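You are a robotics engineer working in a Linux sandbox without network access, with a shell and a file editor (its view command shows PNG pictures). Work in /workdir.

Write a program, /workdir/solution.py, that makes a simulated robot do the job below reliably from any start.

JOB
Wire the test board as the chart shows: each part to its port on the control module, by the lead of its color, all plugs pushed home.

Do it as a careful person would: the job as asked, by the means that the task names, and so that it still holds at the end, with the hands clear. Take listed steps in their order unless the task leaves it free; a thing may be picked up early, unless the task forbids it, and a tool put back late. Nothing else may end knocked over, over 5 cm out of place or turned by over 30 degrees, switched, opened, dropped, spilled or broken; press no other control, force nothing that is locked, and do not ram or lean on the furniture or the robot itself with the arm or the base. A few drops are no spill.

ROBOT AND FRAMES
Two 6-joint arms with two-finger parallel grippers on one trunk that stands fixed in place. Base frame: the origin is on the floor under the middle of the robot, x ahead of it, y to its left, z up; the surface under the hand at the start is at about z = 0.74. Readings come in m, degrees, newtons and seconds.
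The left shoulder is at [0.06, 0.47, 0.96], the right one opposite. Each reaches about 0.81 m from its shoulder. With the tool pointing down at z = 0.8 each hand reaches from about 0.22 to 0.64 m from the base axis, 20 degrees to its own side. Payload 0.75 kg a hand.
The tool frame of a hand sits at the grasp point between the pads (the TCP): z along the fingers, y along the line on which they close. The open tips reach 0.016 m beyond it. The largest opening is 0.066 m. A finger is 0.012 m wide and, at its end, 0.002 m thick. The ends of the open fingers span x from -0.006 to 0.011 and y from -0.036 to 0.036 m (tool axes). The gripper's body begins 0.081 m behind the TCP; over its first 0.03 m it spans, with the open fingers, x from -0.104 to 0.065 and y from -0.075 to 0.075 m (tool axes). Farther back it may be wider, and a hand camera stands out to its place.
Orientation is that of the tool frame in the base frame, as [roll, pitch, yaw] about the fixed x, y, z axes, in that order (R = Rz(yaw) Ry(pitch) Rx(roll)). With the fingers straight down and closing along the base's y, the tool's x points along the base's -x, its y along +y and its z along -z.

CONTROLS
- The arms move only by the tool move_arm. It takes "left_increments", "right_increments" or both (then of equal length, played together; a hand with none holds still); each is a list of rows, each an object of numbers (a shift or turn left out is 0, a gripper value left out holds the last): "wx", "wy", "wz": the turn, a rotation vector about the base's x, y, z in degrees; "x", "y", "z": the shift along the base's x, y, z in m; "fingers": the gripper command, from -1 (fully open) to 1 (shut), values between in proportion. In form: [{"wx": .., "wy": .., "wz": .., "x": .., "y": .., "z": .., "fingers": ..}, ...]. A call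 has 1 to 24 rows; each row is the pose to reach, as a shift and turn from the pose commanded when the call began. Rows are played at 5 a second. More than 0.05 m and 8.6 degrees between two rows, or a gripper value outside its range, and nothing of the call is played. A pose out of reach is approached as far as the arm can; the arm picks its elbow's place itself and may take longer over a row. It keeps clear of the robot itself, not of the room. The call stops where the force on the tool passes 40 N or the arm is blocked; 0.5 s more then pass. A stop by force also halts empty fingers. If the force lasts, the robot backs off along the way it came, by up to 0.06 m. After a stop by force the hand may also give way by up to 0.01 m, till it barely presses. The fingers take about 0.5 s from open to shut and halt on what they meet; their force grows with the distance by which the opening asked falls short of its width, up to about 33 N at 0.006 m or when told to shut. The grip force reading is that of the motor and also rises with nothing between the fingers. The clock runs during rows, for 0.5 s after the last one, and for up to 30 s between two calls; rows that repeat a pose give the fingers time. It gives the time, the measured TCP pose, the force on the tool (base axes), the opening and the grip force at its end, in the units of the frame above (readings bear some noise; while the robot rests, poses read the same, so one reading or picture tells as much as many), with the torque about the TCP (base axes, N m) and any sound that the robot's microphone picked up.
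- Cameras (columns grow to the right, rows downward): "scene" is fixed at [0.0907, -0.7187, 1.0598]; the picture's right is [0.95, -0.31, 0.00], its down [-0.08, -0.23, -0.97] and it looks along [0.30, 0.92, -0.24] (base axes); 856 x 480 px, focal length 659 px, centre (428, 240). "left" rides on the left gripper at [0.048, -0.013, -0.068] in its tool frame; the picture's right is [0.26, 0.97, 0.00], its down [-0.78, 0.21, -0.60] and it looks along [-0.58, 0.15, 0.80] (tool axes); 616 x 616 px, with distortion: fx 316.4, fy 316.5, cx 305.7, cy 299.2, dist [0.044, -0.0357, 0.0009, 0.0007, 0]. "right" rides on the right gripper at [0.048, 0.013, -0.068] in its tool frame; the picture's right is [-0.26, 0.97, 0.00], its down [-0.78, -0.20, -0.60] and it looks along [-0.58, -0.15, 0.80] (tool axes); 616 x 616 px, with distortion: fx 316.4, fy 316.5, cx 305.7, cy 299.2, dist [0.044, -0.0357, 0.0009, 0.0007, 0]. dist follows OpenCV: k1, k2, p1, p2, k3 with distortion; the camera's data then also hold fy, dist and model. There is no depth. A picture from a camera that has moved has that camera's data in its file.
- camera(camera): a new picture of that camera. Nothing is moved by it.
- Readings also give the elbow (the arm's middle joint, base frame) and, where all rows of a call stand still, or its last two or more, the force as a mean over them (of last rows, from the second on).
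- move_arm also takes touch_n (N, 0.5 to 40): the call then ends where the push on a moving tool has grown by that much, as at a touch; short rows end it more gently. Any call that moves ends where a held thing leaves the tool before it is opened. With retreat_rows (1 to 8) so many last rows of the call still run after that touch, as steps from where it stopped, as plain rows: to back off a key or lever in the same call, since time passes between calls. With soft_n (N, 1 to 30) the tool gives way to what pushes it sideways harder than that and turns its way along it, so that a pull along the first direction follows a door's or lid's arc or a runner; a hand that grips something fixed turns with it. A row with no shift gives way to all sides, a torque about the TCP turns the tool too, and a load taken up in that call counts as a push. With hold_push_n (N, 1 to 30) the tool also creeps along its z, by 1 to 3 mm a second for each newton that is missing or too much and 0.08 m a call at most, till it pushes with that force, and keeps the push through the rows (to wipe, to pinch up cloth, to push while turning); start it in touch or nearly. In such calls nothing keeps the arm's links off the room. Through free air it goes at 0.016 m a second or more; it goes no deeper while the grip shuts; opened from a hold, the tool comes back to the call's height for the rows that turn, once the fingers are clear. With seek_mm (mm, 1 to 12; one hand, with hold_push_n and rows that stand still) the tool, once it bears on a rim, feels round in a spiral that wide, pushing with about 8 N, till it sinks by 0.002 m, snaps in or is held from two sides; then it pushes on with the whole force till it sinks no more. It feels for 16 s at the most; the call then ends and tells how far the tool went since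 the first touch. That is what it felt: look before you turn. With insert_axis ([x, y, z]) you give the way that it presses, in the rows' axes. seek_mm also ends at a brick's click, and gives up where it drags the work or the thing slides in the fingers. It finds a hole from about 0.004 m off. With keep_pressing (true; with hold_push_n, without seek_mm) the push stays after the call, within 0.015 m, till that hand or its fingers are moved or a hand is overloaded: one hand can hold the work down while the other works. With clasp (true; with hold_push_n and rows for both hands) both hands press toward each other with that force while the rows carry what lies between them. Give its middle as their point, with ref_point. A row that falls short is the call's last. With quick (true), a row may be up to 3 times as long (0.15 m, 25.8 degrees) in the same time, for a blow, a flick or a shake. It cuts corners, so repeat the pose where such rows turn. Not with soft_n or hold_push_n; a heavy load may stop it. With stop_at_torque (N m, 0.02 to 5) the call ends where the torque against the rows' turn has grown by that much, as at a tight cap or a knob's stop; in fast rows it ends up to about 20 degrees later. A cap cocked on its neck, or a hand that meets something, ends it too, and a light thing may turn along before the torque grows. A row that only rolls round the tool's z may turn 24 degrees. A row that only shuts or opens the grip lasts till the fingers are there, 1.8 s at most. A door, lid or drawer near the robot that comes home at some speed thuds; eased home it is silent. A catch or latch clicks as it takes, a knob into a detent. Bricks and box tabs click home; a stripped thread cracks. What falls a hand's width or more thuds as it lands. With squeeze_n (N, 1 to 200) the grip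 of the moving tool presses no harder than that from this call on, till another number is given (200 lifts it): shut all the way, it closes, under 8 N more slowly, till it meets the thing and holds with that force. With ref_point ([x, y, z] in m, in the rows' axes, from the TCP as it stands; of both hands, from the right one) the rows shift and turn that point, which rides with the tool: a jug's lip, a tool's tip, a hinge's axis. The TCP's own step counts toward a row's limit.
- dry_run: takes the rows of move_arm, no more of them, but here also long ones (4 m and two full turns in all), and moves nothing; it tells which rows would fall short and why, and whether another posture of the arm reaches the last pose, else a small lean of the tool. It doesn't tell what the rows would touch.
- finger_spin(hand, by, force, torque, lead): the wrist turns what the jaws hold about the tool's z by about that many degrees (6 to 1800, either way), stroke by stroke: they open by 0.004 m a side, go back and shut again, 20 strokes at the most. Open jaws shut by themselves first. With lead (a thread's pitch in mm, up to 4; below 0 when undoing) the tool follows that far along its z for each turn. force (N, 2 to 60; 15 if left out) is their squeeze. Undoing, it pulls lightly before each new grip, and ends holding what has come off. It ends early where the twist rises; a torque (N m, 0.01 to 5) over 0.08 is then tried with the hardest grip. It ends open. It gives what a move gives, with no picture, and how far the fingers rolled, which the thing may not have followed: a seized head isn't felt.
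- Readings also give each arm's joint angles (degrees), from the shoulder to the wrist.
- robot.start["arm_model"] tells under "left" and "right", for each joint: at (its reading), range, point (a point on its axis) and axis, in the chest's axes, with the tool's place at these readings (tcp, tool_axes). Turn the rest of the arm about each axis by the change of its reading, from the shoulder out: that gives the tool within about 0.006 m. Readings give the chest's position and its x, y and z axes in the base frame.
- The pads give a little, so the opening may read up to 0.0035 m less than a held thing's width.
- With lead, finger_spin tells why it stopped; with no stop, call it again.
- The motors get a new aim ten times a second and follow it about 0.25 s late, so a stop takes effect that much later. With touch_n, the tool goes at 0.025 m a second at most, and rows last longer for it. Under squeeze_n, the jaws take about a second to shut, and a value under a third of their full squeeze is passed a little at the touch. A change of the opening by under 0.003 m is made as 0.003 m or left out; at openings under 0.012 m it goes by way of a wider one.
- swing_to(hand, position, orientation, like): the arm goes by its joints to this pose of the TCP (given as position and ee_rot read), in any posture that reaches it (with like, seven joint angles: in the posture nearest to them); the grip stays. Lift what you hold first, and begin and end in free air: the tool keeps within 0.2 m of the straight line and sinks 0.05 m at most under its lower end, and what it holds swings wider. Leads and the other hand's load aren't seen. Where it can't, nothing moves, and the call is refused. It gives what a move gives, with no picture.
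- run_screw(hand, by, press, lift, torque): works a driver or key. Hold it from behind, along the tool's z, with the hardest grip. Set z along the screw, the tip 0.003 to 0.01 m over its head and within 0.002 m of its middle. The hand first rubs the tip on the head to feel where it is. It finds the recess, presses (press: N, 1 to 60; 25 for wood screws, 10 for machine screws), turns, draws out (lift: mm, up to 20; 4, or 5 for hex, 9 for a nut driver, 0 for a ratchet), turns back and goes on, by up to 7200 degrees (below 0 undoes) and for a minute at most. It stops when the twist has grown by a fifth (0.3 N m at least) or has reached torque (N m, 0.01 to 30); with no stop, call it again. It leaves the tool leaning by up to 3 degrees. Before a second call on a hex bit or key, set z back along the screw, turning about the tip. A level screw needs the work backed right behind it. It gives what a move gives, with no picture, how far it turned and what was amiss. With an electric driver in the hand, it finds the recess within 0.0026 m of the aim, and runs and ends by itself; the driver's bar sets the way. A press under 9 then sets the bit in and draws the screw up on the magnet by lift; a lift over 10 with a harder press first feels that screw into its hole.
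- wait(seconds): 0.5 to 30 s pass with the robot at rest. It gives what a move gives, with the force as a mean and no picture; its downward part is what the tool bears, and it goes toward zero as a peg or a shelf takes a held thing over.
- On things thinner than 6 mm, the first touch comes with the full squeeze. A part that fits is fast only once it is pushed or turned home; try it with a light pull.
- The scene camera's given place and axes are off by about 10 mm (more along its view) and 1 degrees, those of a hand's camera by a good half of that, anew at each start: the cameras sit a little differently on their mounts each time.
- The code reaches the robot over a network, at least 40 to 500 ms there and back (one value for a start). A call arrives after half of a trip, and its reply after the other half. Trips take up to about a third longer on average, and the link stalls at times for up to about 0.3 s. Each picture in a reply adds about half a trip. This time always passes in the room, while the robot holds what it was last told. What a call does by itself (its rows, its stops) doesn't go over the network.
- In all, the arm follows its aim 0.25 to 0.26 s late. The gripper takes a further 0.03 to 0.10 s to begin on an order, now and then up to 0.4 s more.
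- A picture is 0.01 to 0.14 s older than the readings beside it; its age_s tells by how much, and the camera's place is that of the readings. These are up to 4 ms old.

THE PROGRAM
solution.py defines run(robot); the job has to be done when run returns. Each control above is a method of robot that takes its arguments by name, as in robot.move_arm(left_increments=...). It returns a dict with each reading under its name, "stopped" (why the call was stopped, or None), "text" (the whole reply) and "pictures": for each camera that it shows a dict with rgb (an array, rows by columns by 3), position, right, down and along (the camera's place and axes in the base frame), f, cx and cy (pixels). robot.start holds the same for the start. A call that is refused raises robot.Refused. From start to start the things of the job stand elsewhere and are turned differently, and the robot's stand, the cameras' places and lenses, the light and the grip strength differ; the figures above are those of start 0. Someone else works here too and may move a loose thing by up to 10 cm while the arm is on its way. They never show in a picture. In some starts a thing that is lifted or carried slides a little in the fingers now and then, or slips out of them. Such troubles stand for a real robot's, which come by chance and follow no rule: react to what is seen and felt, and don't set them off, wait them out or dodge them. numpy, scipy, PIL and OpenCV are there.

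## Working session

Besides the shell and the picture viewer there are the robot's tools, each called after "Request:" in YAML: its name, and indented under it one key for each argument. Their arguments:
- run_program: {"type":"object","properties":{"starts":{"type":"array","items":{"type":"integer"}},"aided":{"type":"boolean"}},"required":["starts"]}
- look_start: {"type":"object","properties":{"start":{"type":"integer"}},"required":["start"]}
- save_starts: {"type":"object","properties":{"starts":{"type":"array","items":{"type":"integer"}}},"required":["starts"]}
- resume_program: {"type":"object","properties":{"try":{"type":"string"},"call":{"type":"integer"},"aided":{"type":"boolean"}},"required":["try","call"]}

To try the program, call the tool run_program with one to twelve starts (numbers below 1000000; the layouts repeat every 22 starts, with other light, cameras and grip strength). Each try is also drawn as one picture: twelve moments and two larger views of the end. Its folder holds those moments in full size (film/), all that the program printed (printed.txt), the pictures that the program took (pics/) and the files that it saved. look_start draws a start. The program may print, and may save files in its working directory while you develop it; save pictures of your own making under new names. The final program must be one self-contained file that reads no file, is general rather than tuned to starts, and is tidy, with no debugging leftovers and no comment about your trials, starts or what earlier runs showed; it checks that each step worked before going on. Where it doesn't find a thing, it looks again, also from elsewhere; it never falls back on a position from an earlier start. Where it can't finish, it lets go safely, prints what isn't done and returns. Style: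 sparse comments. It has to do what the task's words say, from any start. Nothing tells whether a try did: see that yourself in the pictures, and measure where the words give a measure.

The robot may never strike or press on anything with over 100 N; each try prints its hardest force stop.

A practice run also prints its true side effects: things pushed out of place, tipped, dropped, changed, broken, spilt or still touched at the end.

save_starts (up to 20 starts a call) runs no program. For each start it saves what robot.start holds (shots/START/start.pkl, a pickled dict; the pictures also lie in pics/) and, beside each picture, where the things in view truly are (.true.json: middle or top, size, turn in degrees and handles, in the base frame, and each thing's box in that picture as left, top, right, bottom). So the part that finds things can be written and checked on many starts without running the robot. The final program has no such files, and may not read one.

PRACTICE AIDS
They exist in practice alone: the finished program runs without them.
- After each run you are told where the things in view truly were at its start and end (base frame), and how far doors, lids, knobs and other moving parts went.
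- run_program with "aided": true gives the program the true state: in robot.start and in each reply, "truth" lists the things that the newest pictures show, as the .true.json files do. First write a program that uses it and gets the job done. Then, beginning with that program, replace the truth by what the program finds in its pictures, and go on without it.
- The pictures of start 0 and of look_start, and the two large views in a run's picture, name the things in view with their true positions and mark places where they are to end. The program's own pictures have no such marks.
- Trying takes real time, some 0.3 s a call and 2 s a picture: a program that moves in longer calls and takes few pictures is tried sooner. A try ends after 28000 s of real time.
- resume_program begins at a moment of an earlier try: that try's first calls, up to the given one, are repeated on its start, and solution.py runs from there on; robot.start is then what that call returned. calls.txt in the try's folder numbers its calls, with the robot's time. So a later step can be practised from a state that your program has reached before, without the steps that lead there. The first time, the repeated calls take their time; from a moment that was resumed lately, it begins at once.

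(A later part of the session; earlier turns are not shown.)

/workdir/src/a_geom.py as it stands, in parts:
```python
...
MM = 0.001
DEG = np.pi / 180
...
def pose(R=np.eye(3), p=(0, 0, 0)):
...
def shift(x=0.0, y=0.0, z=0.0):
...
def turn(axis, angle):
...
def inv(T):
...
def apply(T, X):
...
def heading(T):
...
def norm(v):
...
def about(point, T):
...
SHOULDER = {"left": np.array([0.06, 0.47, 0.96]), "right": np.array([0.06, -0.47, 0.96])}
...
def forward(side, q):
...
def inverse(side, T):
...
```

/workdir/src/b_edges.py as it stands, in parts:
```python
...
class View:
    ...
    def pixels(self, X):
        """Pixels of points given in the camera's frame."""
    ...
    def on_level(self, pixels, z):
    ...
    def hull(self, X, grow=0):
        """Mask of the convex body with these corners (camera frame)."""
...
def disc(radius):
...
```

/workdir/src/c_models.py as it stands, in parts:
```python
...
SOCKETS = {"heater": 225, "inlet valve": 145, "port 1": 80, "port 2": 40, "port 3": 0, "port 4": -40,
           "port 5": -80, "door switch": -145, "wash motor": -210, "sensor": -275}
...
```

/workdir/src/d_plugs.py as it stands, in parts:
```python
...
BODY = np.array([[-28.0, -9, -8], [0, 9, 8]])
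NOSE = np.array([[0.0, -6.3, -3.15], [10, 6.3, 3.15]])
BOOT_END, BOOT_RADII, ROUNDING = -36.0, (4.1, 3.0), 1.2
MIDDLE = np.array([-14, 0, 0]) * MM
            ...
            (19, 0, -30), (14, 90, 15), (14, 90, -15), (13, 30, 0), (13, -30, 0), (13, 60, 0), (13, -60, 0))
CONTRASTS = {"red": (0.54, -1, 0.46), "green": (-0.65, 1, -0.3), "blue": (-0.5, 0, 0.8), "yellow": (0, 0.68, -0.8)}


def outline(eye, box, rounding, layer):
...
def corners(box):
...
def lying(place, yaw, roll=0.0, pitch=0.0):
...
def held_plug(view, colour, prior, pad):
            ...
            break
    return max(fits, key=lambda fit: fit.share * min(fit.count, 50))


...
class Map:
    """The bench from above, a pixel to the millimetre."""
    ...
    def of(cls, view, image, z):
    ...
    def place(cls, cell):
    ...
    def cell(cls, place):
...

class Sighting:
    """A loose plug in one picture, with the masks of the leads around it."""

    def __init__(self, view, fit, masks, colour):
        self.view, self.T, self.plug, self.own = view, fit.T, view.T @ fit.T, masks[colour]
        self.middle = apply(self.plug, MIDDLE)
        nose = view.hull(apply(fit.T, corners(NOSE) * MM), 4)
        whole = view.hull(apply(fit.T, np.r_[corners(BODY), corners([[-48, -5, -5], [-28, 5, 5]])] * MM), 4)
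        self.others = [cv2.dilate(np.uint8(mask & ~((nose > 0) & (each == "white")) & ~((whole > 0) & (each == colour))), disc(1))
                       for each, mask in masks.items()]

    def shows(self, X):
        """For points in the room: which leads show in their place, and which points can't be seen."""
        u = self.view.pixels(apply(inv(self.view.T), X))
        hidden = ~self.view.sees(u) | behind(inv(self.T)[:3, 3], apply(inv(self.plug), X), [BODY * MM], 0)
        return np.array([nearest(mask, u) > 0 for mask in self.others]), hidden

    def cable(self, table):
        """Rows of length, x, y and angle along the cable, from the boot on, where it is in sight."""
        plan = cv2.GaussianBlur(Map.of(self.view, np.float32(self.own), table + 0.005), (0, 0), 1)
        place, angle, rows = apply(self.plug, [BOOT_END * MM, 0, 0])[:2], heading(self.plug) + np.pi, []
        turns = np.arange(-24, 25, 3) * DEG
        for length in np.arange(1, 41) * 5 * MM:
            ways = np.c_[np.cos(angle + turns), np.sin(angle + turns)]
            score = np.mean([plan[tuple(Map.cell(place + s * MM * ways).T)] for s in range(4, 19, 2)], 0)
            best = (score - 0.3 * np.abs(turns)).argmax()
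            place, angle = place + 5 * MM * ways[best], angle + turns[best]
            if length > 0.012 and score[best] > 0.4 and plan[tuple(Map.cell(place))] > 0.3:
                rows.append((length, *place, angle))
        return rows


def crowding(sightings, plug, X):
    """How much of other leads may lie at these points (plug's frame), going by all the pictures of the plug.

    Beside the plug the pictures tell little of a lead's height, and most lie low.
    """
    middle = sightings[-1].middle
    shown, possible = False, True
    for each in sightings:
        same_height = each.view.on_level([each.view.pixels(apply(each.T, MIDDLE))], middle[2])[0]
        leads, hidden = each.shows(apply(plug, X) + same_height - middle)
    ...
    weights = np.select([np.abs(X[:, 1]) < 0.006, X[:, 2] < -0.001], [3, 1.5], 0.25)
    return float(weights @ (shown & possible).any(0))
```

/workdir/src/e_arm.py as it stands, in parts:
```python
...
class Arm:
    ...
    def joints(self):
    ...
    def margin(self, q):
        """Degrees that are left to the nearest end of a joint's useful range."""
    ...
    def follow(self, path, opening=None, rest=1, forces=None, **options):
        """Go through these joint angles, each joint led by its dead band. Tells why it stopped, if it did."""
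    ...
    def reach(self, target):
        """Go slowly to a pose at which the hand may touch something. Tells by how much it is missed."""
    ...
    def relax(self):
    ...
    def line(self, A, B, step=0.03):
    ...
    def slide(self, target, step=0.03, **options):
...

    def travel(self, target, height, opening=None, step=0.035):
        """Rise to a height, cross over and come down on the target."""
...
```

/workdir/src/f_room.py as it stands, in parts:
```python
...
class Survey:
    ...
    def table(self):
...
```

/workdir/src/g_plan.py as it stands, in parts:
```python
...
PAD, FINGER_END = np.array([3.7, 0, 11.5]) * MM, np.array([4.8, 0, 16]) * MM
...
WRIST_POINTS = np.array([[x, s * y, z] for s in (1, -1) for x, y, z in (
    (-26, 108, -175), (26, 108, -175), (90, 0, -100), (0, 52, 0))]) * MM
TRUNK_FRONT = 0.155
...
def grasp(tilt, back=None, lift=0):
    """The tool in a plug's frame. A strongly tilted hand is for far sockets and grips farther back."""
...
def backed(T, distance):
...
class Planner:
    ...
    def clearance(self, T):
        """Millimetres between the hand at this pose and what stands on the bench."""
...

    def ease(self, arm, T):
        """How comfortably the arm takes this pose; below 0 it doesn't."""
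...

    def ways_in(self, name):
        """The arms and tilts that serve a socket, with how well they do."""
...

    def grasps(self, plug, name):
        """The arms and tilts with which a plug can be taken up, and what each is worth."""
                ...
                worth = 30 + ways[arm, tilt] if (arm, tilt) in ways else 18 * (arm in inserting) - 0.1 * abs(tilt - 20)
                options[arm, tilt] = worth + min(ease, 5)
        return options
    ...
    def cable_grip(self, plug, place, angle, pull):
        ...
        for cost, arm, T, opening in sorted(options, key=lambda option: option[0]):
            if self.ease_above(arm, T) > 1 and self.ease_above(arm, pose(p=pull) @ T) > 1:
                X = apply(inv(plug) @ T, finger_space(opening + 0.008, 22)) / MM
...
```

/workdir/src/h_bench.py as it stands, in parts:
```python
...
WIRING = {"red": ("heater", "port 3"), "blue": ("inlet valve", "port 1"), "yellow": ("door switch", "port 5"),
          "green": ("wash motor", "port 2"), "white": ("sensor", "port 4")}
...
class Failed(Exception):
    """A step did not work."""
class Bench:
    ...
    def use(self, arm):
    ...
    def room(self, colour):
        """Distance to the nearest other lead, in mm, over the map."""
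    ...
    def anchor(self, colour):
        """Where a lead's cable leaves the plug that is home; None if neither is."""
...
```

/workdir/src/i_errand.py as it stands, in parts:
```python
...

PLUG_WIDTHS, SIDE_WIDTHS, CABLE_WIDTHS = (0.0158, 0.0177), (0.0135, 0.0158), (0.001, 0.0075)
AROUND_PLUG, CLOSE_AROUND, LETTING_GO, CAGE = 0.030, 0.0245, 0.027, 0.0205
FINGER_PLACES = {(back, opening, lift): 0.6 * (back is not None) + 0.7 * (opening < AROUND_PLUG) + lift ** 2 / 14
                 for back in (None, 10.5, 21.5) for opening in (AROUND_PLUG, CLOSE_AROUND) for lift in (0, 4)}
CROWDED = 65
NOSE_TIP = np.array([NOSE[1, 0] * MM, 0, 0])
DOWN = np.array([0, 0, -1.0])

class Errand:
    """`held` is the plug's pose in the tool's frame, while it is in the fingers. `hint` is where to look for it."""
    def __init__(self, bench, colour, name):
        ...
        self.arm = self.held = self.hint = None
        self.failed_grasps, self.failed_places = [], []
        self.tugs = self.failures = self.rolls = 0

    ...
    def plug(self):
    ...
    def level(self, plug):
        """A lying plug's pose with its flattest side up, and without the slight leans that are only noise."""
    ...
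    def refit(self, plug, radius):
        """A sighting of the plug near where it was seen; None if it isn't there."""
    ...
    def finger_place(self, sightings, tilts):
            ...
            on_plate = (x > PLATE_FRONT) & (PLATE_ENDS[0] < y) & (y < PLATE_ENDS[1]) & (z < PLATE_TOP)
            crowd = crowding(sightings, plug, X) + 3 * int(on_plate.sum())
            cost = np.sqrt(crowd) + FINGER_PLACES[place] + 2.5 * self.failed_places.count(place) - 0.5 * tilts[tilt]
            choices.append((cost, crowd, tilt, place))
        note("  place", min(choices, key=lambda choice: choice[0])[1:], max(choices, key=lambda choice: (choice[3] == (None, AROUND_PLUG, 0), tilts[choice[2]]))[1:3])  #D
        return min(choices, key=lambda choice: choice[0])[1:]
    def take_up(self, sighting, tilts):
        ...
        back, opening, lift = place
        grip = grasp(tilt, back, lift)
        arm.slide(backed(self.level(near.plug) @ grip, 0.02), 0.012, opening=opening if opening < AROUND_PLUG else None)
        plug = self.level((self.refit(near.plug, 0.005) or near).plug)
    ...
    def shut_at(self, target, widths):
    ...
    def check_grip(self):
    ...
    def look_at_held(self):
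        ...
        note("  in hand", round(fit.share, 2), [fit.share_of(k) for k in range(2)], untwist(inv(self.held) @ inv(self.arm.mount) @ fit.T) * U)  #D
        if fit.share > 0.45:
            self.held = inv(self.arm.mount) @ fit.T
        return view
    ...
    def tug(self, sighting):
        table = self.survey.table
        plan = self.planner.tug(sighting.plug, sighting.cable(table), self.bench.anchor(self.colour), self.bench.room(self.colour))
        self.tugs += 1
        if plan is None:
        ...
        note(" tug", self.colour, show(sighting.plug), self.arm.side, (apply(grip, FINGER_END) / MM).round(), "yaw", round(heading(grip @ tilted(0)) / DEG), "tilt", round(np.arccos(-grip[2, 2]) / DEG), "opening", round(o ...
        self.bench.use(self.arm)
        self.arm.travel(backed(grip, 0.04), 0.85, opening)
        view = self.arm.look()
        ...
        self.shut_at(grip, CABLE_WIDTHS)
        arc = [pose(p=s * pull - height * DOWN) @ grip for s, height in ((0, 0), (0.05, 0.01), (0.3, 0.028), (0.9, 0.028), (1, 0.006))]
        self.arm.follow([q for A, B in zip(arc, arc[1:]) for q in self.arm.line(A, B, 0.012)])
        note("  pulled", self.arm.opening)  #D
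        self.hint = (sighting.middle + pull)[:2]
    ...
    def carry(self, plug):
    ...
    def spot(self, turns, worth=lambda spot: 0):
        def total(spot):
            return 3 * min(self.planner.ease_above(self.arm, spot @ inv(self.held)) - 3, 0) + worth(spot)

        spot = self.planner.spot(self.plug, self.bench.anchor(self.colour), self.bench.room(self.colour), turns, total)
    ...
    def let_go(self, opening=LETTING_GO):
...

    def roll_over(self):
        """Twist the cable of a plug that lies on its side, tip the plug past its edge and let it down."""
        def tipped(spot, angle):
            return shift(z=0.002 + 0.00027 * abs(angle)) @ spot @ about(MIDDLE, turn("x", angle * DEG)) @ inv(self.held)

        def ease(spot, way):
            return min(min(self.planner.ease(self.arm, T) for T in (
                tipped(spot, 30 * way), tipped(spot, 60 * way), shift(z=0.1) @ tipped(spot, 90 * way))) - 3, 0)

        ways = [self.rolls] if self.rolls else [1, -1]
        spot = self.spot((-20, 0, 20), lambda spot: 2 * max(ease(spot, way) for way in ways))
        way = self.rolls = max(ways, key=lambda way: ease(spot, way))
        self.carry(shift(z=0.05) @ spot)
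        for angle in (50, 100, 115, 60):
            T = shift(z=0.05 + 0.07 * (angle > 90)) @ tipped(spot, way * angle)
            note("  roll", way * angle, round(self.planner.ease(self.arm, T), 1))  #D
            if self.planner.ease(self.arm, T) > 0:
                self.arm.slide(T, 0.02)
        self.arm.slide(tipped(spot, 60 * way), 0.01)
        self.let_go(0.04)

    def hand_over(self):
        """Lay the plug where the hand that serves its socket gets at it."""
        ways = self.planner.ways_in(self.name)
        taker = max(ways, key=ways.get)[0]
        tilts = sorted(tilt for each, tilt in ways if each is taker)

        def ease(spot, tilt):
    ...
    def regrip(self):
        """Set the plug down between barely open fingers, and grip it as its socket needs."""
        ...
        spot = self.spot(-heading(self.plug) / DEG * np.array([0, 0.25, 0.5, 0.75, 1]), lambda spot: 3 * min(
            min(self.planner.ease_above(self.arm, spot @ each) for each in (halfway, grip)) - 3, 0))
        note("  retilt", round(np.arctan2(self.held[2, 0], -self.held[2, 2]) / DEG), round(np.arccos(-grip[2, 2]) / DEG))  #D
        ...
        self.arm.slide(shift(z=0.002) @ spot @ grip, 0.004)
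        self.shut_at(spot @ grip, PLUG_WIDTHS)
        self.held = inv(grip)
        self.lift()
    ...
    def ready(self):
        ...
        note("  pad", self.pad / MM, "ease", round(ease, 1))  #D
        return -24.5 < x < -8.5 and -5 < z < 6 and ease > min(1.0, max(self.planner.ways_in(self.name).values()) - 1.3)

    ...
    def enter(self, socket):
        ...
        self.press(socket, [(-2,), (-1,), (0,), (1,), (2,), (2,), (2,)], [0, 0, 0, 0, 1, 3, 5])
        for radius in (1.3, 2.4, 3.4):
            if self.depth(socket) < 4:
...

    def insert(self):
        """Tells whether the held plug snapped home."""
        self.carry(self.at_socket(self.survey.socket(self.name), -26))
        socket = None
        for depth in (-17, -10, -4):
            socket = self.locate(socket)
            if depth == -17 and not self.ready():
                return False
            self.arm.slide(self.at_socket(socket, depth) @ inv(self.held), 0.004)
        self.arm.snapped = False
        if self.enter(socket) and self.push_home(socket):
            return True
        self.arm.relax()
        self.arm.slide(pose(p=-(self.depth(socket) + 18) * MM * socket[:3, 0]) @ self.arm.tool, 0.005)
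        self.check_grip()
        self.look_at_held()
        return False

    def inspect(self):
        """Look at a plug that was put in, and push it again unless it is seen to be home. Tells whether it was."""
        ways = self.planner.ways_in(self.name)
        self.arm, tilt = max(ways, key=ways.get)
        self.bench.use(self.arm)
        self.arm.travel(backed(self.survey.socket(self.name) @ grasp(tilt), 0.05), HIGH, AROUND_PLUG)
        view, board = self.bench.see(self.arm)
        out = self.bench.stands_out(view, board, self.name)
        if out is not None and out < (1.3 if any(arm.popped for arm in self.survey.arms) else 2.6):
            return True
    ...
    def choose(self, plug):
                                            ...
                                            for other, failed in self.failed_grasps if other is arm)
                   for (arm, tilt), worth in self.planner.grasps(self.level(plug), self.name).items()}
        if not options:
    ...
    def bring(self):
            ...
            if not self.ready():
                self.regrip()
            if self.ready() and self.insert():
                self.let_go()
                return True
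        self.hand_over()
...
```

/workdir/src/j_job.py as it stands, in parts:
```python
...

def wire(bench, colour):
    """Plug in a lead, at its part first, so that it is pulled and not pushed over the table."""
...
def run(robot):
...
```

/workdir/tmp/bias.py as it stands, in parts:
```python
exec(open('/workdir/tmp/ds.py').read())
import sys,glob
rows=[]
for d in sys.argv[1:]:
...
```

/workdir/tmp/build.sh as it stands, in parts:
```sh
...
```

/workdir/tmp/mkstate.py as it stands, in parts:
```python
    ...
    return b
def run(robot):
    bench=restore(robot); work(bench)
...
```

```bash
cd /workdir; python3 tmp/tr.py 017_start21 162 180 | grep "press\|pad\|call" | cut -c1-140; cat > tmp/a.py <<'E'
import re,glob
for f in sorted(glob.glob('/workdir/runs/01[67]*/trace.txt')):
    out=[]; pad=None; last=None; snap=False; tilt=None
    for l in open(f):
        s=l.strip()
        if s.startswith('pad'): pad=float(re.findall(r'-?\d+\.\d*',s)[0])
        if s.startswith('take'): name=s.split()[1][0]+s.split(' for ')[1][-1]
        if 'heard' in s and 'snap' in s: snap=True
        if s.startswith('press'):
            v=re.findall(r'-?\d+\.?\d*',s)
            if snap and int(v[0])!=18: out.append(f'{name}:{v[0]}/{pad:.0f}'); snap=False
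            if snap and int(v[0])==18: snap=False
    print(f.split('/')[-2][4:],' '.join(out))
E
python3 tmp/a.py;  python3 tmp/mv.py 3 0.8 017_start1:63,64,72 017_start21:34,38,67
```

```text
  pad [-23.6 -0. -0.9] ease 8.0
  pad [-24. -0.1 -0.6] ease 8.0
  press 5 [3.3 0.1 1.4] [ 0.3 0.2 -0.1] [-9.9, 3.6, 1.5] 42.9
  press 6 [ 5.2 -0.1 1.6] [-0.1 -0.2 -0.1] [-7.7, 2.9, -0.1] 42.9
  press 11 [ 7.3 -0.4 1.6] [ 0.1 0. -0.] [-17.7, 5.1, 3.6] 43.3
  [call 174] heard: snap
  press 16 [11.3 -0.4 0.9] [ 0.3 0. -0.3] [-20.6, 3.5, 2.1] 43.8
  press 18 [11.1 -0.5 1.] [ 0.5 0. -0.5] [-18.6, 0.3, -11.1] 43.8
start0 gr:28/-15 g2:16/-11 wr:16/-15 w4:16/-16 be:16/-15 b1:16/-17 rr:16/-17 r3:22/-14 yh:22/-16 y5:16/-16
start13 gr:22/-14 g2:16/-16 be:11/-16 b1:16/-13 wr:16/-12 w4:16/-18 yh:22/-16 y5:16/-22 rr:16/-14 r3:22/-18
start18 gr:16/-15 g2:16/-16 be:11/-14 b1:16/-15 yh:22/-18 y5:28/-15 wr:16/-15 w4:16/-16 rr:16/-15 r3:16/-21
start2 gr:16/-15 g2:16/-14 be:16/-16 b1:16/-15 wr:16/-15 w4:11/-11 rr:16/-16 r3:16/-14 yh:22/-17 y5:16/-15
start5 be:16/-17 b1:16/-15 gr:22/-17 g2:28/-15 rr:16/-15 r3:28/-15 wr:22/-14 w4:16/-18 yh:22/-13 y5:16/-18
start8 be:22/-16 b1:22/-16 gr:16/-17 g2:22/-15 rr:16/-15 r3:16/-10 wr:16/-14 w4:16/-20 yh:16/-17 y5:22/-13
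start1 wr:16/-18 w4:22/-17 gr:16/-16 g2:16/-18 be:11/-16 b1:16/-16 yh:16/-22 y5:16/-23 rr:16/-14 r3:16/-12
start10 gr:16/-15 g2:16/-15 be:16/-13 wr:16/-17 w4:16/-17 yh:16/-15 y5:22/-15 rr:16/-15 r3:28/-17 b1:16/-16
start11 gr:11/-14 g2:16/-14 be:22/-13 b1:16/-14 wr:16/-17 w4:22/-16 rr:22/-17 r3:16/-14 yh:16/-18 y5:16/-15
start19 gr:11/-15 g2:16/-15 be:16/-15 b1:16/-18 wr:16/-17 w4:28/-15 rr:16/-15 r3:16/-18 yh:22/-15 y5:16/-22
start21 be:16/-16 b1:22/-21 gr:16/-10 g2:16/-24 wr:22/-15 w4:28/-16 yh:16/-19 y5:16/-15 rr:16/-15 r3:16/-14
start3 gr:16/-14 g2:16/-10 be:16/-14 b1:16/-16 wr:11/-15 w4:16/-18 rr:16/-15 r3:16/-16 yh:16/-15 y5:22/-15
start4 gr:16/-14 g2:16/-15 be:16/-17 b1:16/-24 wr:16/-16 w4:16/-18 rr:16/-15 r3:16/-16 yh:22/-17 y5:26/-16
start6 gr:22/-16 g2:16/-16 be:16/-10 b1:16/-16 wr:16/-16 w4:16/-11 rr:22/-16 r3:16/-18 yh:16/-18 y5:26/-18
start7 gr:16/-20 g2:22/-15 be:16/-15 b1:16/-15 wr:16/-16 w4:16/-16 yh:26/-18 y5:22/-16 rr:26/-16 r3:16/-16
start9 gr:26/-20 g2:16/-15 be:16/-15 b1:16/-10 wr:11/-18 w4:16/-15 rr:16/-15 r3:16/-17 yh:16/-10
```

View /workdir/tmp/v.png

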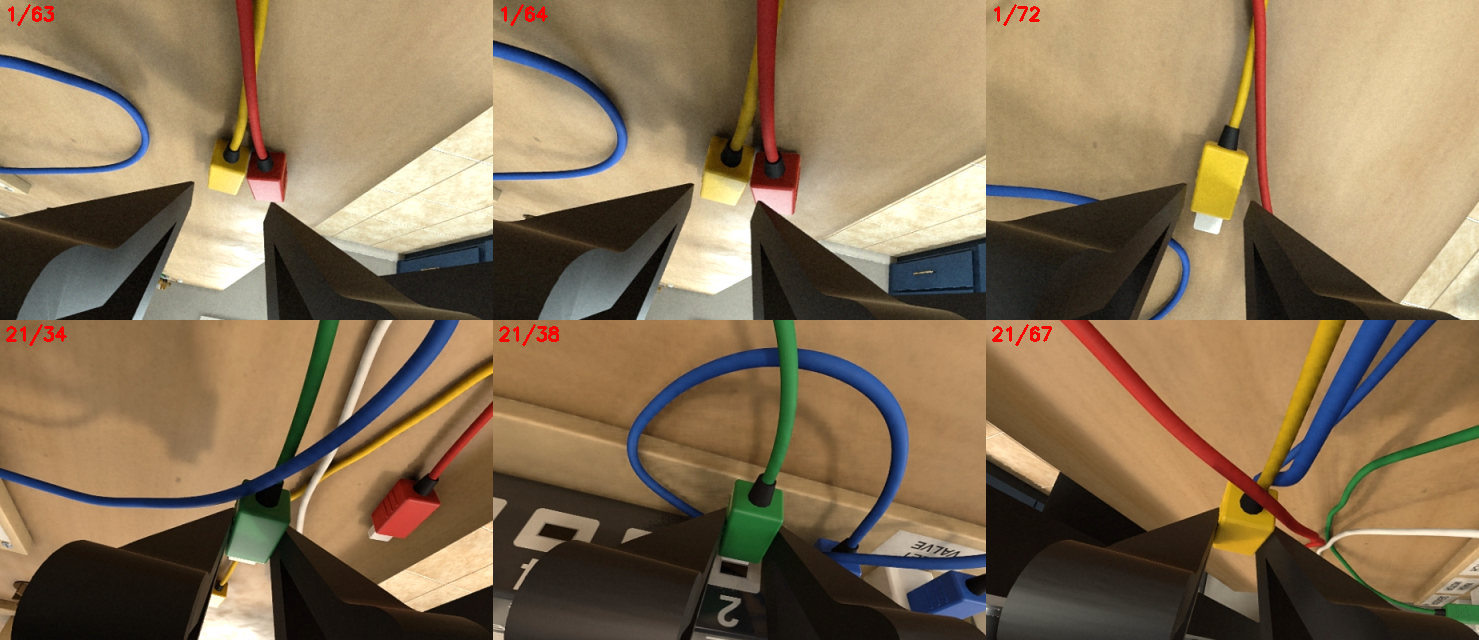

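```bash
cd /workdir; grep -H "take.*None" runs/01[67]*/trace.txt | cut -c6-110
cp -r src old/src_017b 2>/dev/null; cat tmp/t1.py | head -30; cat tmp/core.py
```

```text
016_start0/trace.txt: take yellow (212 -168 746 | r-0 p-1 h-89) None {} for door switch
016_start0/trace.txt: take yellow (201 216 745 | r2 p0 h105) None {} for port 5
016_start13/trace.txt: take red (213 177 743 | r0 p-1 h111) None {} for heater
016_start13/trace.txt: take red (270 201 742 | r0 p-0 h123) None {} for heater
016_start2/trace.txt: take yellow (222 196 744 | r0 p-1 h112) None {} for port 5
016_start5/trace.txt: take yellow (211 -106 746 | r-1 p-1 h-92) None {} for door switch
016_start5/trace.txt: take yellow (222 -108 748 | r-1 p-6 h-88) None {} for door switch
016_start5/trace.txt: take yellow (227 -107 745 | r-1 p1 h-87) None {} for door switch
016_start5/trace.txt: take yellow (224 290 744 | r-0 p-2 h116) None {} for port 5
017_start11/trace.txt: take yellow (248 -155 744 | r-1 p0 h-86) None {} for door switch
017_start11/trace.txt: take yellow (265 -155 744 | r0 p-0 h-115) None {} for door switch
017_start11/trace.txt: take yellow (221 245 743 | r-0 p0 h115) None {} for port 5
017_start21/trace.txt: take white (271 209 745 | r0 p-0 h119) None {} for port 4
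017_start21/trace.txt: take yellow (254 36 744 | r-0 p-0 h-95) None {} for door switch
017_start3/trace.txt: take yellow (234 -217 743 | r-1 p1 h-91) None {} for door switch
017_start3/trace.txt: take yellow (241 160 743 | r-0 p-0 h109) None {} for port 5
017_start4/trace.txt: take yellow (229 -83 743 | r0 p-0 h-93) None {} for door switch
017_start7/trace.txt: take green (540 -43 741 | r-2 p-0 h-11) None {} for wash motor
017_start7/trace.txt: take green (528 -40 755 | r6 p-2 h-12) None {} for wash motor
017_start7/trace.txt: take green (536 -41 741 | r-2 p-0 h-16) None {} for wash motor
017_start7/trace.txt: take green (531 -39 749 | r5 p-2 h-14) None {} for wash motor
017_start7/trace.txt: take green (528 -40 751 | r5 p-12 h-14) None {} for wash motor
017_start7/trace.txt: take green (523 -55 741 | r0 p-1 h-27) None {} for wash motor
017_start9/trace.txt: take yellow (412 269 749 | r-77 p-4 h174) None {} for port 5
017_start9/trace.txt: take yellow (411 269 752 | r104 p-0 h173) None {} for port 5
017_start9/trace.txt: take yellow (411 269 749 | r-78 p-4 h175) None {} for port 5
exec(open('/workdir/tmp/ds.py').read())
class B: pass
ims=[]
def tugtest(run,i,col,anchor=None):
    e=pics(run)[i]; v=mkview(e); b=B(); b.seated=v.seated; masks=Bench.leads_in(b,v,inv(v.T)@v.board)
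    R=Replay(int(run.split('start')[1])); arms=[Arm(R,'left'),Arm(R,'right')]; S=Survey(arms); S.state=e['ctx']['state']
    for k,a in enumerate(arms): a.offsets=S.state[6*k:6*k+6]
    P=Planner(S); b.clutter={c:Map.of(v,m.astype(np.uint8),v.table+.005)>0 for c,m in masks.items()}
    for f in find_plugs(v,col,v.table,masks[col]):
        s=Sighting(v,f,masks,col); cable=s.cable(v.table); t=time.time()
        anc=[apply(S.socket(n),[-.036,0,0]) for n in WIRING[col] if n in v.seated]
        plan=P.tug(s.plug,cable,anc[0] if anc else None,Bench.room(b,col))
        im=Map.of(v,u8(v,1.1),v.table+.005).copy(); px=lambda p: tuple(int(k) for k in Map.cell(p)[::-1])
        for r in cable: cv2.circle(im,px(np.array(r[1:3])),1,(255,0,255),-1)
        if plan:
            arm,T,slant,ang,pull=plan; slant=round(slant,3); p=apply(T,FINGER_END); cv2.arrowedLine(im,px(p),px(p+pull),(0,255,255),1)
            for sg in (1,-1): cv2.line(im,px(apply(T,[0,sg*slant/2,.016])),px(apply(T,[.01,sg*slant/2,.016])),(0,0,0),3)
            print(run,i,col,show(s.plug),arm.side,slant,(p*1e3).round(),pull*1e3,round(np.arccos(-T[2,2])/DEG),round(time.time()-t,1))
        else: print(run,i,col,'none',len(cable))
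        c=Map.cell(s.middle); im=cv2.copyMakeBorder(im,150,150,170,170,0)[c[0]:c[0]+300,c[1]:c[1]+340][::-1,::-1]; im=np.ascontiguousarray(im[30:270,45:295]); cv2.putText(im,f'{run[9:]}/{i} {col}',(3,14),0,.5,(255,255,255),1); ims.append(im)

for run in sorted(__import__('os').listdir('/workdir/runs')):
    if not run.startswith('016'): continue
    last=None
    for i,l,take in events(run):
        if l.startswith('take'): last=i
        if l.startswith('tug') or "can't be" in l: tugtest(run,last,take.split()[1])
save('tmp/v.png',grid(ims[:24],6))
import glob as _g
for _f in sorted(_g.glob('/workdir/src/[a-y]_*.py')): exec(compile(open(_f).read(),_f,'exec'))
import pickle,json,time
np.set_printoptions(suppress=True,precision=2,linewidth=200)
def load(i): return pickle.load(open(f'/workdir/shots/{i}/start.pkl','rb'))
def save(n,im): cv2.imwrite(n,np.clip(im,0,255).astype(np.uint8)[...,::-1] if im.ndim==3 else im)
def rd(s,c): return pose(Rotation.from_euler('xyz',s[c+'_ee_rot'],degrees=True).as_matrix(),s[c+'_position'])
def draw(im,view,f):
    u=project_edges(view,f.edges,f.T)[0]
    for q,g in zip(u,f.good): cv2.circle(im,tuple(np.round(q).astype(int)),1,(0,255,0) if g else (255,0,255),-1)
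def u8(view,k=1.3): return np.clip(view.rgb*k,0,255).astype(np.uint8)
def grid(ims,n):
    ims=list(ims)+[np.zeros_like(ims[0])]*(-len(ims)%n)
    return np.vstack([np.hstack(ims[i:i+n]) for i in range(0,len(ims),n)])
class Replay:
    def __init__(s,st): s.start=load(st); s.pic=None
    def camera(s,camera): return {'pictures':{camera:s.pic}}
def views008(st,idx=None):
    L=pickle.load(open(f'/workdir/runs/008_start{st}/log.pkl','rb')); R=Replay(st); x,M,G=pickle.load(open('/workdir/tmp/keep.pkl','rb'))[st]
    arms=[Arm(R,'left'),Arm(R,'right')]; S=Survey(arms); S.state=x.copy(); S.cov*=.01; S.cov[12:,12:]*=1e-4
    for k,a in enumerate(arms): a.mount=M[k]; a.offsets=x[6*k:6*k+6]
    for i in (idx or range(25)):
        c,p,m,truth,slack=L[i]; a=arms[c=='right']; a.take(m); R.pic=p; a.gains=G[c]; v=a.look(); f=S.fit_board(a,v)
        if f: S.add(a,v,f)
        yield i,a,v,S,truth
```

```bash
cd /workdir; cat > tmp/b.py <<'E'
exec(open('/workdir/tmp/ed.py').read())
# --- plugs
between(D,'class Sighting:','    def shows(','''class Sighting:
    """A loose plug in one picture, with the masks of the leads around it and, last, of their plugs."""

    def __init__(self, view, fit, masks, colour):
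        self.view, self.T, self.plug = view, fit.T, view.T @ fit.T
        self.middle = apply(self.plug, MIDDLE)
        nose = view.hull(apply(fit.T, corners(NOSE) * MM), 4) > 0
        whole = view.hull(apply(fit.T, np.r_[corners(BODY), corners([[-48, -5, -5], [-28, 5, 5]])] * MM), 4) > 0
        self.own = masks[colour] & (view.hull(apply(fit.T, corners(BODY) * MM), 3) == 0)
        self.others = [cv2.dilate(np.uint8(mask & ~(nose & (each == "white")) & ~(whole & (each == colour))), disc(1))
                       for each, mask in masks.items()]
        thick = disc(int(0.006 * view.focal[0] / fit.T[2, 3]) + 1)
        self.others.append(np.max([cv2.morphologyEx(mask, cv2.MORPH_OPEN, thick) for mask in self.others], 0))

''')
between(D,'    def cable(self, table):','def crowding(','''    def cable(self, table):
        """Rows of length from the boot, x, y and angle, for places on the plug's cable that are in sight."""
        plan = cv2.GaussianBlur(Map.of(self.view, np.float32(self.own), table + 0.005), (0, 0), 1)
        thin = np.uint8(plan > 0.4)
        thin = (thin > 0) & (cv2.dilate(cv2.erode(thin, disc(6)), disc(10)) == 0)
        boot = self.view.on_level([self.view.pixels(apply(self.T, [BOOT_END * MM, 0, 0]))], table + 0.005)[0]
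        toll, lengths = np.where(thin, 1, 3.5).astype(np.float32), np.full(Map.SIZE, 1e4, np.float32)
        lengths[tuple(Map.cell(boot))] = 0
        for _ in range(220):
            lengths = np.min([lengths, cv2.erode(lengths, disc(1)) + toll, cv2.erode(lengths, None) + 1.41 * toll], 0)
        cells, lengths, rows = np.argwhere(thin), lengths[thin], []
        for length in range(15, 220, 5):
            ring = np.abs(lengths - length) < 1.5
            if ring.any():
                apart = np.linalg.norm(cells - cells[ring][plan[thin][ring].argmax()], axis=1)
                spread = np.cov(np.c_[cells, lengths][apart < 9].T, bias=True)
                (across, along), ways = np.linalg.eigh(spread[:2, :2])
                way = ways[:, 1] * np.copysign(1, ways[:, 1] @ spread[2, :2])
                if along > max(9, 3 * across):
                    rows.append((length * MM, *Map.place(cells[apart < 4].mean(0)), np.arctan2(way[1], way[0])))
        return rows


''')
sub(D,'''    return float(weights @ (shown & possible).any(0))''','''    met = shown & possible
    return float(weights @ met.any(0) + 1.5 * np.sum(met[-1] & (X[:, 2] < 0.008)))''')
sub(D,'''    return max(fits, key=lambda fit: fit.share * min(fit.count, 50))
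''','''    fit = max(fits, key=lambda fit: fit.share * min(fit.count, 50))
    ray = apply(fit.T, MIDDLE)
    fit.T = pose(p=SEEMS_NEARER.get(colour, 0) * MM * ray / norm(ray)) @ fit.T
    return fit
''')
sub(D,'''"yellow": (0, 0.68, -0.8)}
''','''"yellow": (0, 0.68, -0.8)}
SEEMS_NEARER = {"blue": 1.4, "white": 0.7, "yellow": 0.3}  # Against the dark fingers, these colours look larger.
''')
# --- arm
sub(E,'''    def travel(self, target''','''    def glide(self, poses, step):
        return self.follow([q for A, B in zip([self.tool] + poses, poses) for q in self.line(A, B, step)])

    def travel(self, target''')
# --- planner
between(G,'    def ease(self, arm, T):','    def ways_in(','''    def ease(self, arm, *poses):
        """How comfortably the arm goes through these poses, close to each other; below 0 it doesn't."""
        ease, rolls = 8.0, []
        for T in poses:
            q = inverse(arm.side, T)
            from_shoulder = norm((T[:3, 3] - SHOULDER[arm.side])[:2]) - 0.2
            from_trunk = apply(forward(arm.side, q - arm.offsets), WRIST_POINTS)[:, 0].min() - TRUNK_FRONT
            ease = min(ease, arm.margin(q), self.clearance(T), from_shoulder / MM, from_trunk / MM)
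            rolls.append(q[5])
        return ease - 40 * bool(np.any(np.abs(np.diff(rolls)) > np.pi))

    def ease_above(self, arm, *poses):
        return self.ease(arm, backed(poses[0], 0.05), *poses, backed(poses[-1], 0.05)) if poses[1:] else self.ease(
            arm, backed(poses[0], 0.05), poses[0])

''')
sub(G,'''        return self.ease(arm, backed(poses[0], 0.05), *poses, backed(poses[-1], 0.05)) if poses[1:] else self.ease(
            arm, backed(poses[0], 0.05), poses[0])
''','''        return self.ease(arm, backed(poses[0], 0.05), *poses, *(backed(T, 0.05) for T in poses[1:][-1:]))
''')
sub(G,'''if self.ease_above(arm, T) > 1 and self.ease_above(arm, pose(p=pull) @ T) > 1:''','''if self.ease_above(arm, T, pose(p=pull) @ T) > 1:''')
sub(G,'''    def grasps(self, plug, name):''','''    def grasps(self, plug, name, sideways):''')
sub(G,'''                options[arm, tilt] = worth + min(ease, 5)''','''                options[arm, tilt] = (-0.3 * abs(tilt) if sideways else worth) + min(ease, 5)''')
# --- errand
sub(I,'(0.0135, 0.0158), (0.001, 0.0075)','(0.0135, 0.0158), (-0.001, 0.0075)')
sub(I,'(None, 10.5, 21.5)','(None, 11.5, 21.5)')
sub(I,'''NOSE_TIP = ''','''AIMS = ((0, 0.3), (0, 1.8), (0, -1.2), (1.5, 0.8), (-1.5, 0.8))
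NOSE_TIP = ''')
sub(I,'''        self.failed_grasps, self.failed_places = [], []
        self.tugs = self.failures = self.rolls = 0''','''        self.failed_grasps, self.failed_places, self.pinched = [], [], []
        self.tugs = self.failures = self.last_roll = 0
        self.askew = False''')
sub(I,'''            crowd = crowding(sightings, plug, X) + 3 * int(on_plate.sum())
''','''            crowd = crowding(sightings, plug, X) + 3 * int(on_plate.sum())
            if self.planner.ease(self.arm, self.arm.tool, plug @ grasp(tilt, back, lift)) < -2:
                crowd = np.inf
''')
sub(I,'''        grip = grasp(tilt, back, lift)
        arm.slide(''','''        grip = grasp(tilt, back, max(lift, 4 * on_side(near.plug)))
        arm.slide(''')
sub(I,'''class Errand:''','''def on_side(plug):
    return abs(plug[2, 1]) > abs(plug[2, 2])


class Errand:''')
sub(I,'''        if fit.share > 0.45:
''','''        self.askew = fit.share < 0.65 and self.arm.opening > 0.0173
        if fit.share > 0.45:
''')
sub(I,'''        plan = self.planner.tug(sighting.plug, sighting.cable(table), self.bench.anchor(self.colour), self.bench.room(self.colour))
''','''        cable = sighting.cable(table)
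        untried = [row for row in cable if all(norm(row[1:3] - place) > 0.02 for place in self.pinched[-3:])]
        plan = self.planner.tug(sighting.plug, untried or cable, self.bench.anchor(self.colour), self.bench.room(self.colour))
''')
sub(I,'''        self.bench.use(self.arm)
        self.arm.travel(backed(grip, 0.04), 0.85, opening)''','''        self.pinched.append(apply(grip, FINGER_END)[:2])
        self.bench.use(self.arm)
        self.arm.travel(backed(grip, 0.04), 0.85, opening)''')
between(I,'        arc = [pose(','        note("  pulled"','''        arc = ((0.05, 0.01), (0.3, 0.028), (0.9, 0.028), (1, 0.006))
        self.arm.glide([pose(p=s * pull - height * DOWN) @ grip for s, height in arc], 0.012)
''')
sub(I,'''            return 3 * min(self.planner.ease_above(self.arm, spot @ inv(self.held)) - 3, 0) + worth(spot)
''','''            T = spot @ inv(self.held)
            winds_up = abs(inverse(self.arm.side, T)[5] - self.arm.joints[5]) > 240 * DEG
            return 3 * min(self.planner.ease_above(self.arm, T) - 3, 0) - 60 * winds_up + worth(spot)
''')
between(I,'    def roll_over(self):','    def hand_over(','''    def roll_over(self):
        """Twist the cable of a plug that lies on its side, and stand the plug on an edge, past its balance."""
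        def tipped(spot, angle, height):
            T = shift(z=height * MM) @ spot @ about(MIDDLE, turn("x", angle * DEG)) @ inv(self.held)
            return shift(z=max(0, 2 - self.planner.clearance(T)) * MM) @ T

        def twisting(spot, way):
            return [tipped(spot, way * angle, 40 + 0.6 * angle) for angle in (0, 28, 56, 76, 96, 116)]

        def worth(spot, way):
            path = twisting(spot, way)
            needed = self.planner.ease(self.arm, *path[:3], tipped(spot, 56 * way, 3))
            return 3 * min(needed - 1, 0) + 0.5 * np.clip(self.planner.ease(self.arm, *path[2:5]), -20, 0)

        ways = [-self.last_roll] if self.last_roll else [1, -1]
        spot = self.spot((-30, 0, 30), lambda spot: max(worth(spot, way) for way in ways))
        way = self.last_roll = max(ways, key=lambda way: worth(spot, way))
        path = twisting(spot, way)
        while len(path) > 3 and self.planner.ease(self.arm, *path[2:]) < 0:
            path.pop()
        note("  roll", way, len(path), round(worth(spot, way), 1))  #D
        self.carry(path[0] @ self.held)
        self.arm.glide(path[1:] + path[-2:1:-1] + [tipped(spot, 56 * way, 15)], 0.02)
        self.arm.reach(tipped(spot, 56 * way, 3))
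        self.let_go(0.022)

''')
sub(I,'''            min(self.planner.ease_above(self.arm, spot @ each) for each in (halfway, grip)) - 3, 0))''','''            self.planner.ease_above(self.arm, spot @ inv(self.held), spot @ halfway, spot @ grip) - 3, 0))''')
sub(I,'''        self.shut_at(spot @ grip, PLUG_WIDTHS)
''','''        seen = self.refit(spot, 0.012)
        plugs = [self.level(seen.plug), lying(seen.middle, heading(spot)), spot] if seen else [spot]
        self.shut_at(max(plugs, key=lambda plug: min(self.planner.ease(self.arm, plug @ grip), 0)) @ grip, PLUG_WIDTHS)
''')
sub(I,'return -24.5 < x < -8.5 and','return -24.5 < x < -8 and')
sub(I,'for radius in (1.3, 2.4, 3.4):','for radius in (1.3, 2.6):')
between(I,'    def insert(self):','    def inspect(self):','''    def insert(self):
        """Tells whether the held plug snapped home. Where its nose misses the slot, it aims a little elsewhere."""
        self.carry(self.at_socket(self.survey.socket(self.name), -26))
        socket = None
        for depth in (-17, -10):
            socket = self.locate(socket)
            if not self.ready():
                return False
            self.arm.slide(self.at_socket(socket, depth) @ inv(self.held), 0.004)
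        for y, z in AIMS:
            socket = self.locate(socket)
            aim = socket @ shift(0, y * MM, z * MM)
            self.arm.slide(self.at_socket(aim, -4) @ inv(self.held), 0.004)
            self.arm.snapped = False
            entered = self.enter(aim)
            if entered and self.push_home(aim):
                return True
            self.arm.relax()
            self.arm.slide(pose(p=-(self.depth(aim) + 12) * MM * aim[:3, 0]) @ self.arm.tool, 0.005)
            self.check_grip()
            if entered:
                self.look_at_held()
                raise Failed("the plug did not go home")
        self.look_at_held()
        return False

''')
sub(I,'''self.planner.grasps(self.level(plug), self.name).items()}''','''self.planner.grasps(self.level(plug), self.name, on_side(plug)).items()}''')
sub(I,'''                self.regrip()
            if self.ready()''','''                self.regrip()
            if self.askew:
                break
            if self.ready()''')
# --- job
between(J,'def wire(bench, colour):','def run(robot):','''def wire(bench, errands):
    """Plug in a lead, at its part first, so that it is pulled and not pushed over the table."""
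    for errand in errands:
        if errand.hint is None:
            errand.hint = expected_place(bench, errand.colour, errand.name)
        for _ in range(10):
            if errand.name in bench.seated:
                break
            checkpoint(bench)  #D
            sighting = find_end(bench, errand)
            if sighting is None:
                return
            if errand.step(sighting):
                bench.seated[errand.name] = errand.colour
                note("SEATED", errand.colour, errand.name, round(errand.arm.reply["t"]))  #D


def work(bench):
    """Wire the leads, the one nearest to the board first, until a round of inspection finds all plugs home."""
    order = sorted(WIRING, key=lambda colour: -np.mean([place[0] for place in bench.last_seen[colour]] or [0]))
    errands = {name: Errand(bench, colour, name) for colour in order for name in WIRING[colour]}
    doubts = dict.fromkeys(SOCKETS, 0)
    for _ in range(5):
        for colour in order:
            wire(bench, [errands[name] for name in WIRING[colour]])
        checkpoint(bench)  #D
        doubted = [name for name in SOCKETS if name in bench.seated and doubts[name] < 2 and not errands[name].inspect()]
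        note("DOUBTED", doubted)  #D
        for name in doubted:
            doubts[name] = doubts[name] + 1 if name in bench.seated else 0
        if not doubted and len(bench.seated) == len(SOCKETS):
            return


''')
E
python3 tmp/b.py; grep -n "def disc" -A2 src/b_edges.py
python3 - <<'E'
s=open('/workdir/tmp/t1.py').read()
i=s.index('for run in sorted(')
s=s[:i]+'''for run in sorted(__import__('os').listdir('/workdir/runs')):
    if not run.startswith(tuple(sys.argv[1:])): continue
    last=None; seen=[]
    for i,l,take in events(run):
        if l.startswith('take'): last=i
        if l.startswith('tug') or "can't be" in l:
            m=apply(parse(take),MIDDLE)
            if all(norm(m-x)>.012 for x in seen): seen.append(m); tugtest(run,last,take.split()[1])
save('tmp/v.png',grid(ims[:24],6))
'''
open('/workdir/tmp/t1.py','w').write('import sys\n'+s.replace("for r in cable: cv2.circle(im,px(np.array(r[1:3])),1,(255,0,255),-1)","for r in cable: cv2.line(im,px(np.array(r[1:3])),px(np.array(r[1:3])+.003*np.array([np.cos(r[3]),np.sin(r[3])])),(255,0,255),1)").replace("cable=s.cable(v.table); t=time.time()","t=time.time(); cable=s.cable(v.table)"))
E
python3 tmp/t1.py 017
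```

```text
51:def disc(radius):
52-    return cv2.getStructuringElement(cv2.MORPH_ELLIPSE, (2 * radius + 1, 2 * radius + 1))
53-
017_start1 68 yellow (309 245 743 | r1 p-1 h85) left 0.016 [339.  67. 735.] [ 84.26 -70.71   0.  ] 12 0.7
017_start10 34 blue (386 -133 741 | r-1 p-11 h-67) left 0.016 [348. -22. 735.] [84.26 70.71  0.  ] 12 1.0
017_start10 50 blue (442 65 751 | r88 p-15 h-22) left 0.016 [368.  50. 735.] [-84.26  70.71   0.  ] 0 0.7
017_start11 30 blue (373 -25 742 | r0 p-1 h-88) left 0.016 [370.  11. 734.] [40.  0.  0.] 12 0.7
017_start11 68 yellow (248 -155 744 | r-1 p-0 h-86) right 0.024 [ 245. -108.  735.] [60.  0.  0.] 12 1.3
017_start11 70 yellow (265 -155 744 | r-0 p-0 h-116) right 0.016 [ 281. -122.  735.] [40.  0.  0.] 0 0.8
017_start11 79 yellow (221 246 743 | r-0 p0 h115) left 0.019 [242. 201. 735.] [75.18 27.36  0.  ] 0 0.8
017_start21 51 white (270 210 745 | r0 p-0 h119) left 0.016 [291. 170. 738.] [ 40.   -69.28   0.  ] 0 0.7
017_start21 60 yellow (253 37 745 | r-1 p0 h-95) left 0.016 [281. 196. 738.] [84.26 70.71  0.  ] 0 0.7
017_start3 84 yellow (233 -217 742 | r-1 p0 h-91) right 0.024 [ 234. -164.  733.] [60.  0.  0.] 12 1.3
017_start3 93 yellow (241 160 743 | r-0 p-1 h109) left 0.019 [254. 120. 733.] [ 55.   -95.26   0.  ] 0 0.7
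017_start4 71 yellow (228 -84 742 | r1 p-1 h-94) left 0.024 [231. -48. 734.] [60.  0.  0.] 24 1.5
017_start7 20 green (533 -42 749 | r-1 p-4 h-11) right 0.024 [498. -33. 732.] [-75.18  27.36   0.  ] 24 2.0
017_start7 22 green (528 -39 755 | r6 p-1 h-12) right 0.024 [462. -32. 732.] [-60.   0.   0.] 12 1.4
017_start7 30 green (523 -55 740 | r0 p-1 h-27) right 0.024 [465. -35. 732.] [-56.38  20.52   0.  ] 12 1.4
017_start9 110 yellow (412 268 752 | r75 p5 h174) left 0.016 [395. 214. 739.] [-84.26 -70.71   0.  ] 0 0.8
```

View /workdir/tmp/v.png

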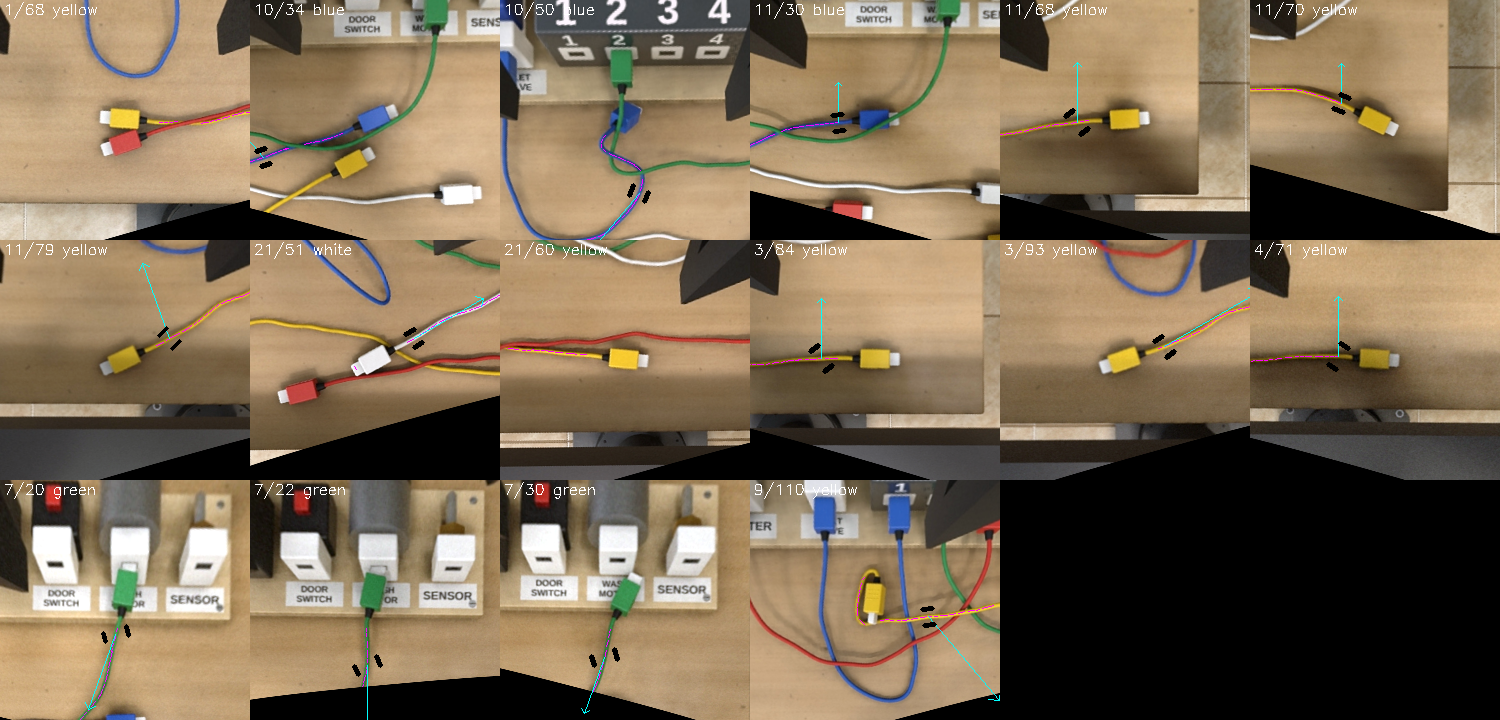

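```bash
cd /workdir; tmp/build.sh tmp/state.py && echo ok
```

```text
ok
```

Request:
resume_program:
  try: "017_start21"
  call: 420
  aided: true

```text
start 21: the program ran to its end; ended at 1425 s after 299 calls; force stops 5, the hardest at 51 N; side effects: none; picture: runs/018_start21/film.png
truly, at the start (base frame, m): yellow lead middle [0.279, 0.239, 0.743]; yellow plug middle [0.312, 0.439, 0.748], turned -2.0 degrees; yellow plug middle [0.263, 0.039, 0.748], turned -170.0 degrees; red lead middle [0.271, 0.081, 0.744]; red plug middle [0.246, 0.285, 0.748], turned 13.0 degrees; red plug middle [0.278, -0.125, 0.748], turned -179.0 degrees; white lead middle [0.308, 0.181, 0.744]; white plug middle [0.262, 0.38, 0.748], turned 20.0 degrees; white plug middle [0.336, -0.023, 0.748], turned -172.0 degrees; blue lead middle [0.384, 0.286, 0.744]; blue plug middle [0.399, 0.492, 0.748], turned -4.0 degrees; blue plug middle [0.368, 0.081, 0.748], turned 174.0 degrees; green lead middle [0.379, 0.135, 0.743]; green plug middle [0.333, 0.336, 0.748], turned 13.0 degrees; green plug middle [0.425, -0.066, 0.748], turned -167.0 degrees; thumb nut middle [0.51, 0.641, 0.864], turned -90.0 degrees
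truly, at the end (base frame, m): yellow lead middle [0.457, 0.128, 0.774]; yellow plug middle [0.49, 0.091, 0.78], turned -93.0 degrees; yellow plug middle [0.49, 0.026, 0.78], turned -93.0 degrees; red lead middle [0.463, 0.268, 0.772]; red plug middle [0.49, 0.394, 0.78], turned -87.0 degrees; red plug middle [0.491, 0.17, 0.78], turned -90.0 degrees; white lead middle [0.4, -0.002, 0.758]; white plug middle [0.49, 0.129, 0.78], turned -88.0 degrees; white plug middle [0.491, -0.105, 0.78], turned -90.0 degrees; blue lead middle [0.399, 0.258, 0.752]; blue plug middle [0.491, 0.315, 0.78], turned -90.0 degrees; blue plug middle [0.491, 0.25, 0.78], turned -89.0 degrees; green lead middle [0.404, 0.086, 0.757]; green plug middle [0.491, 0.21, 0.78], turned -91.0 degrees; green plug middle [0.491, -0.04, 0.78], turned -90.0 degrees; thumb nut middle [0.51, 0.641, 0.864], turned -90.0 degrees
{'inlet valve': 'blue', 'port 1': 'blue', 'wash motor': 'green', 'port 2': 'green', 'sensor': 'white', 'port 4': 'white', 'door switch': 'yellow', 'port 5': 'yellow', 'heater': 'red', 'port 3': 'red'}
FAILED red port 3 the plug did not go home ; FAILED red port 3 the plug did not go home ; FAILED red port 3 the fingers did not get down ; FAILED red port 3 the plug did not go home
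```

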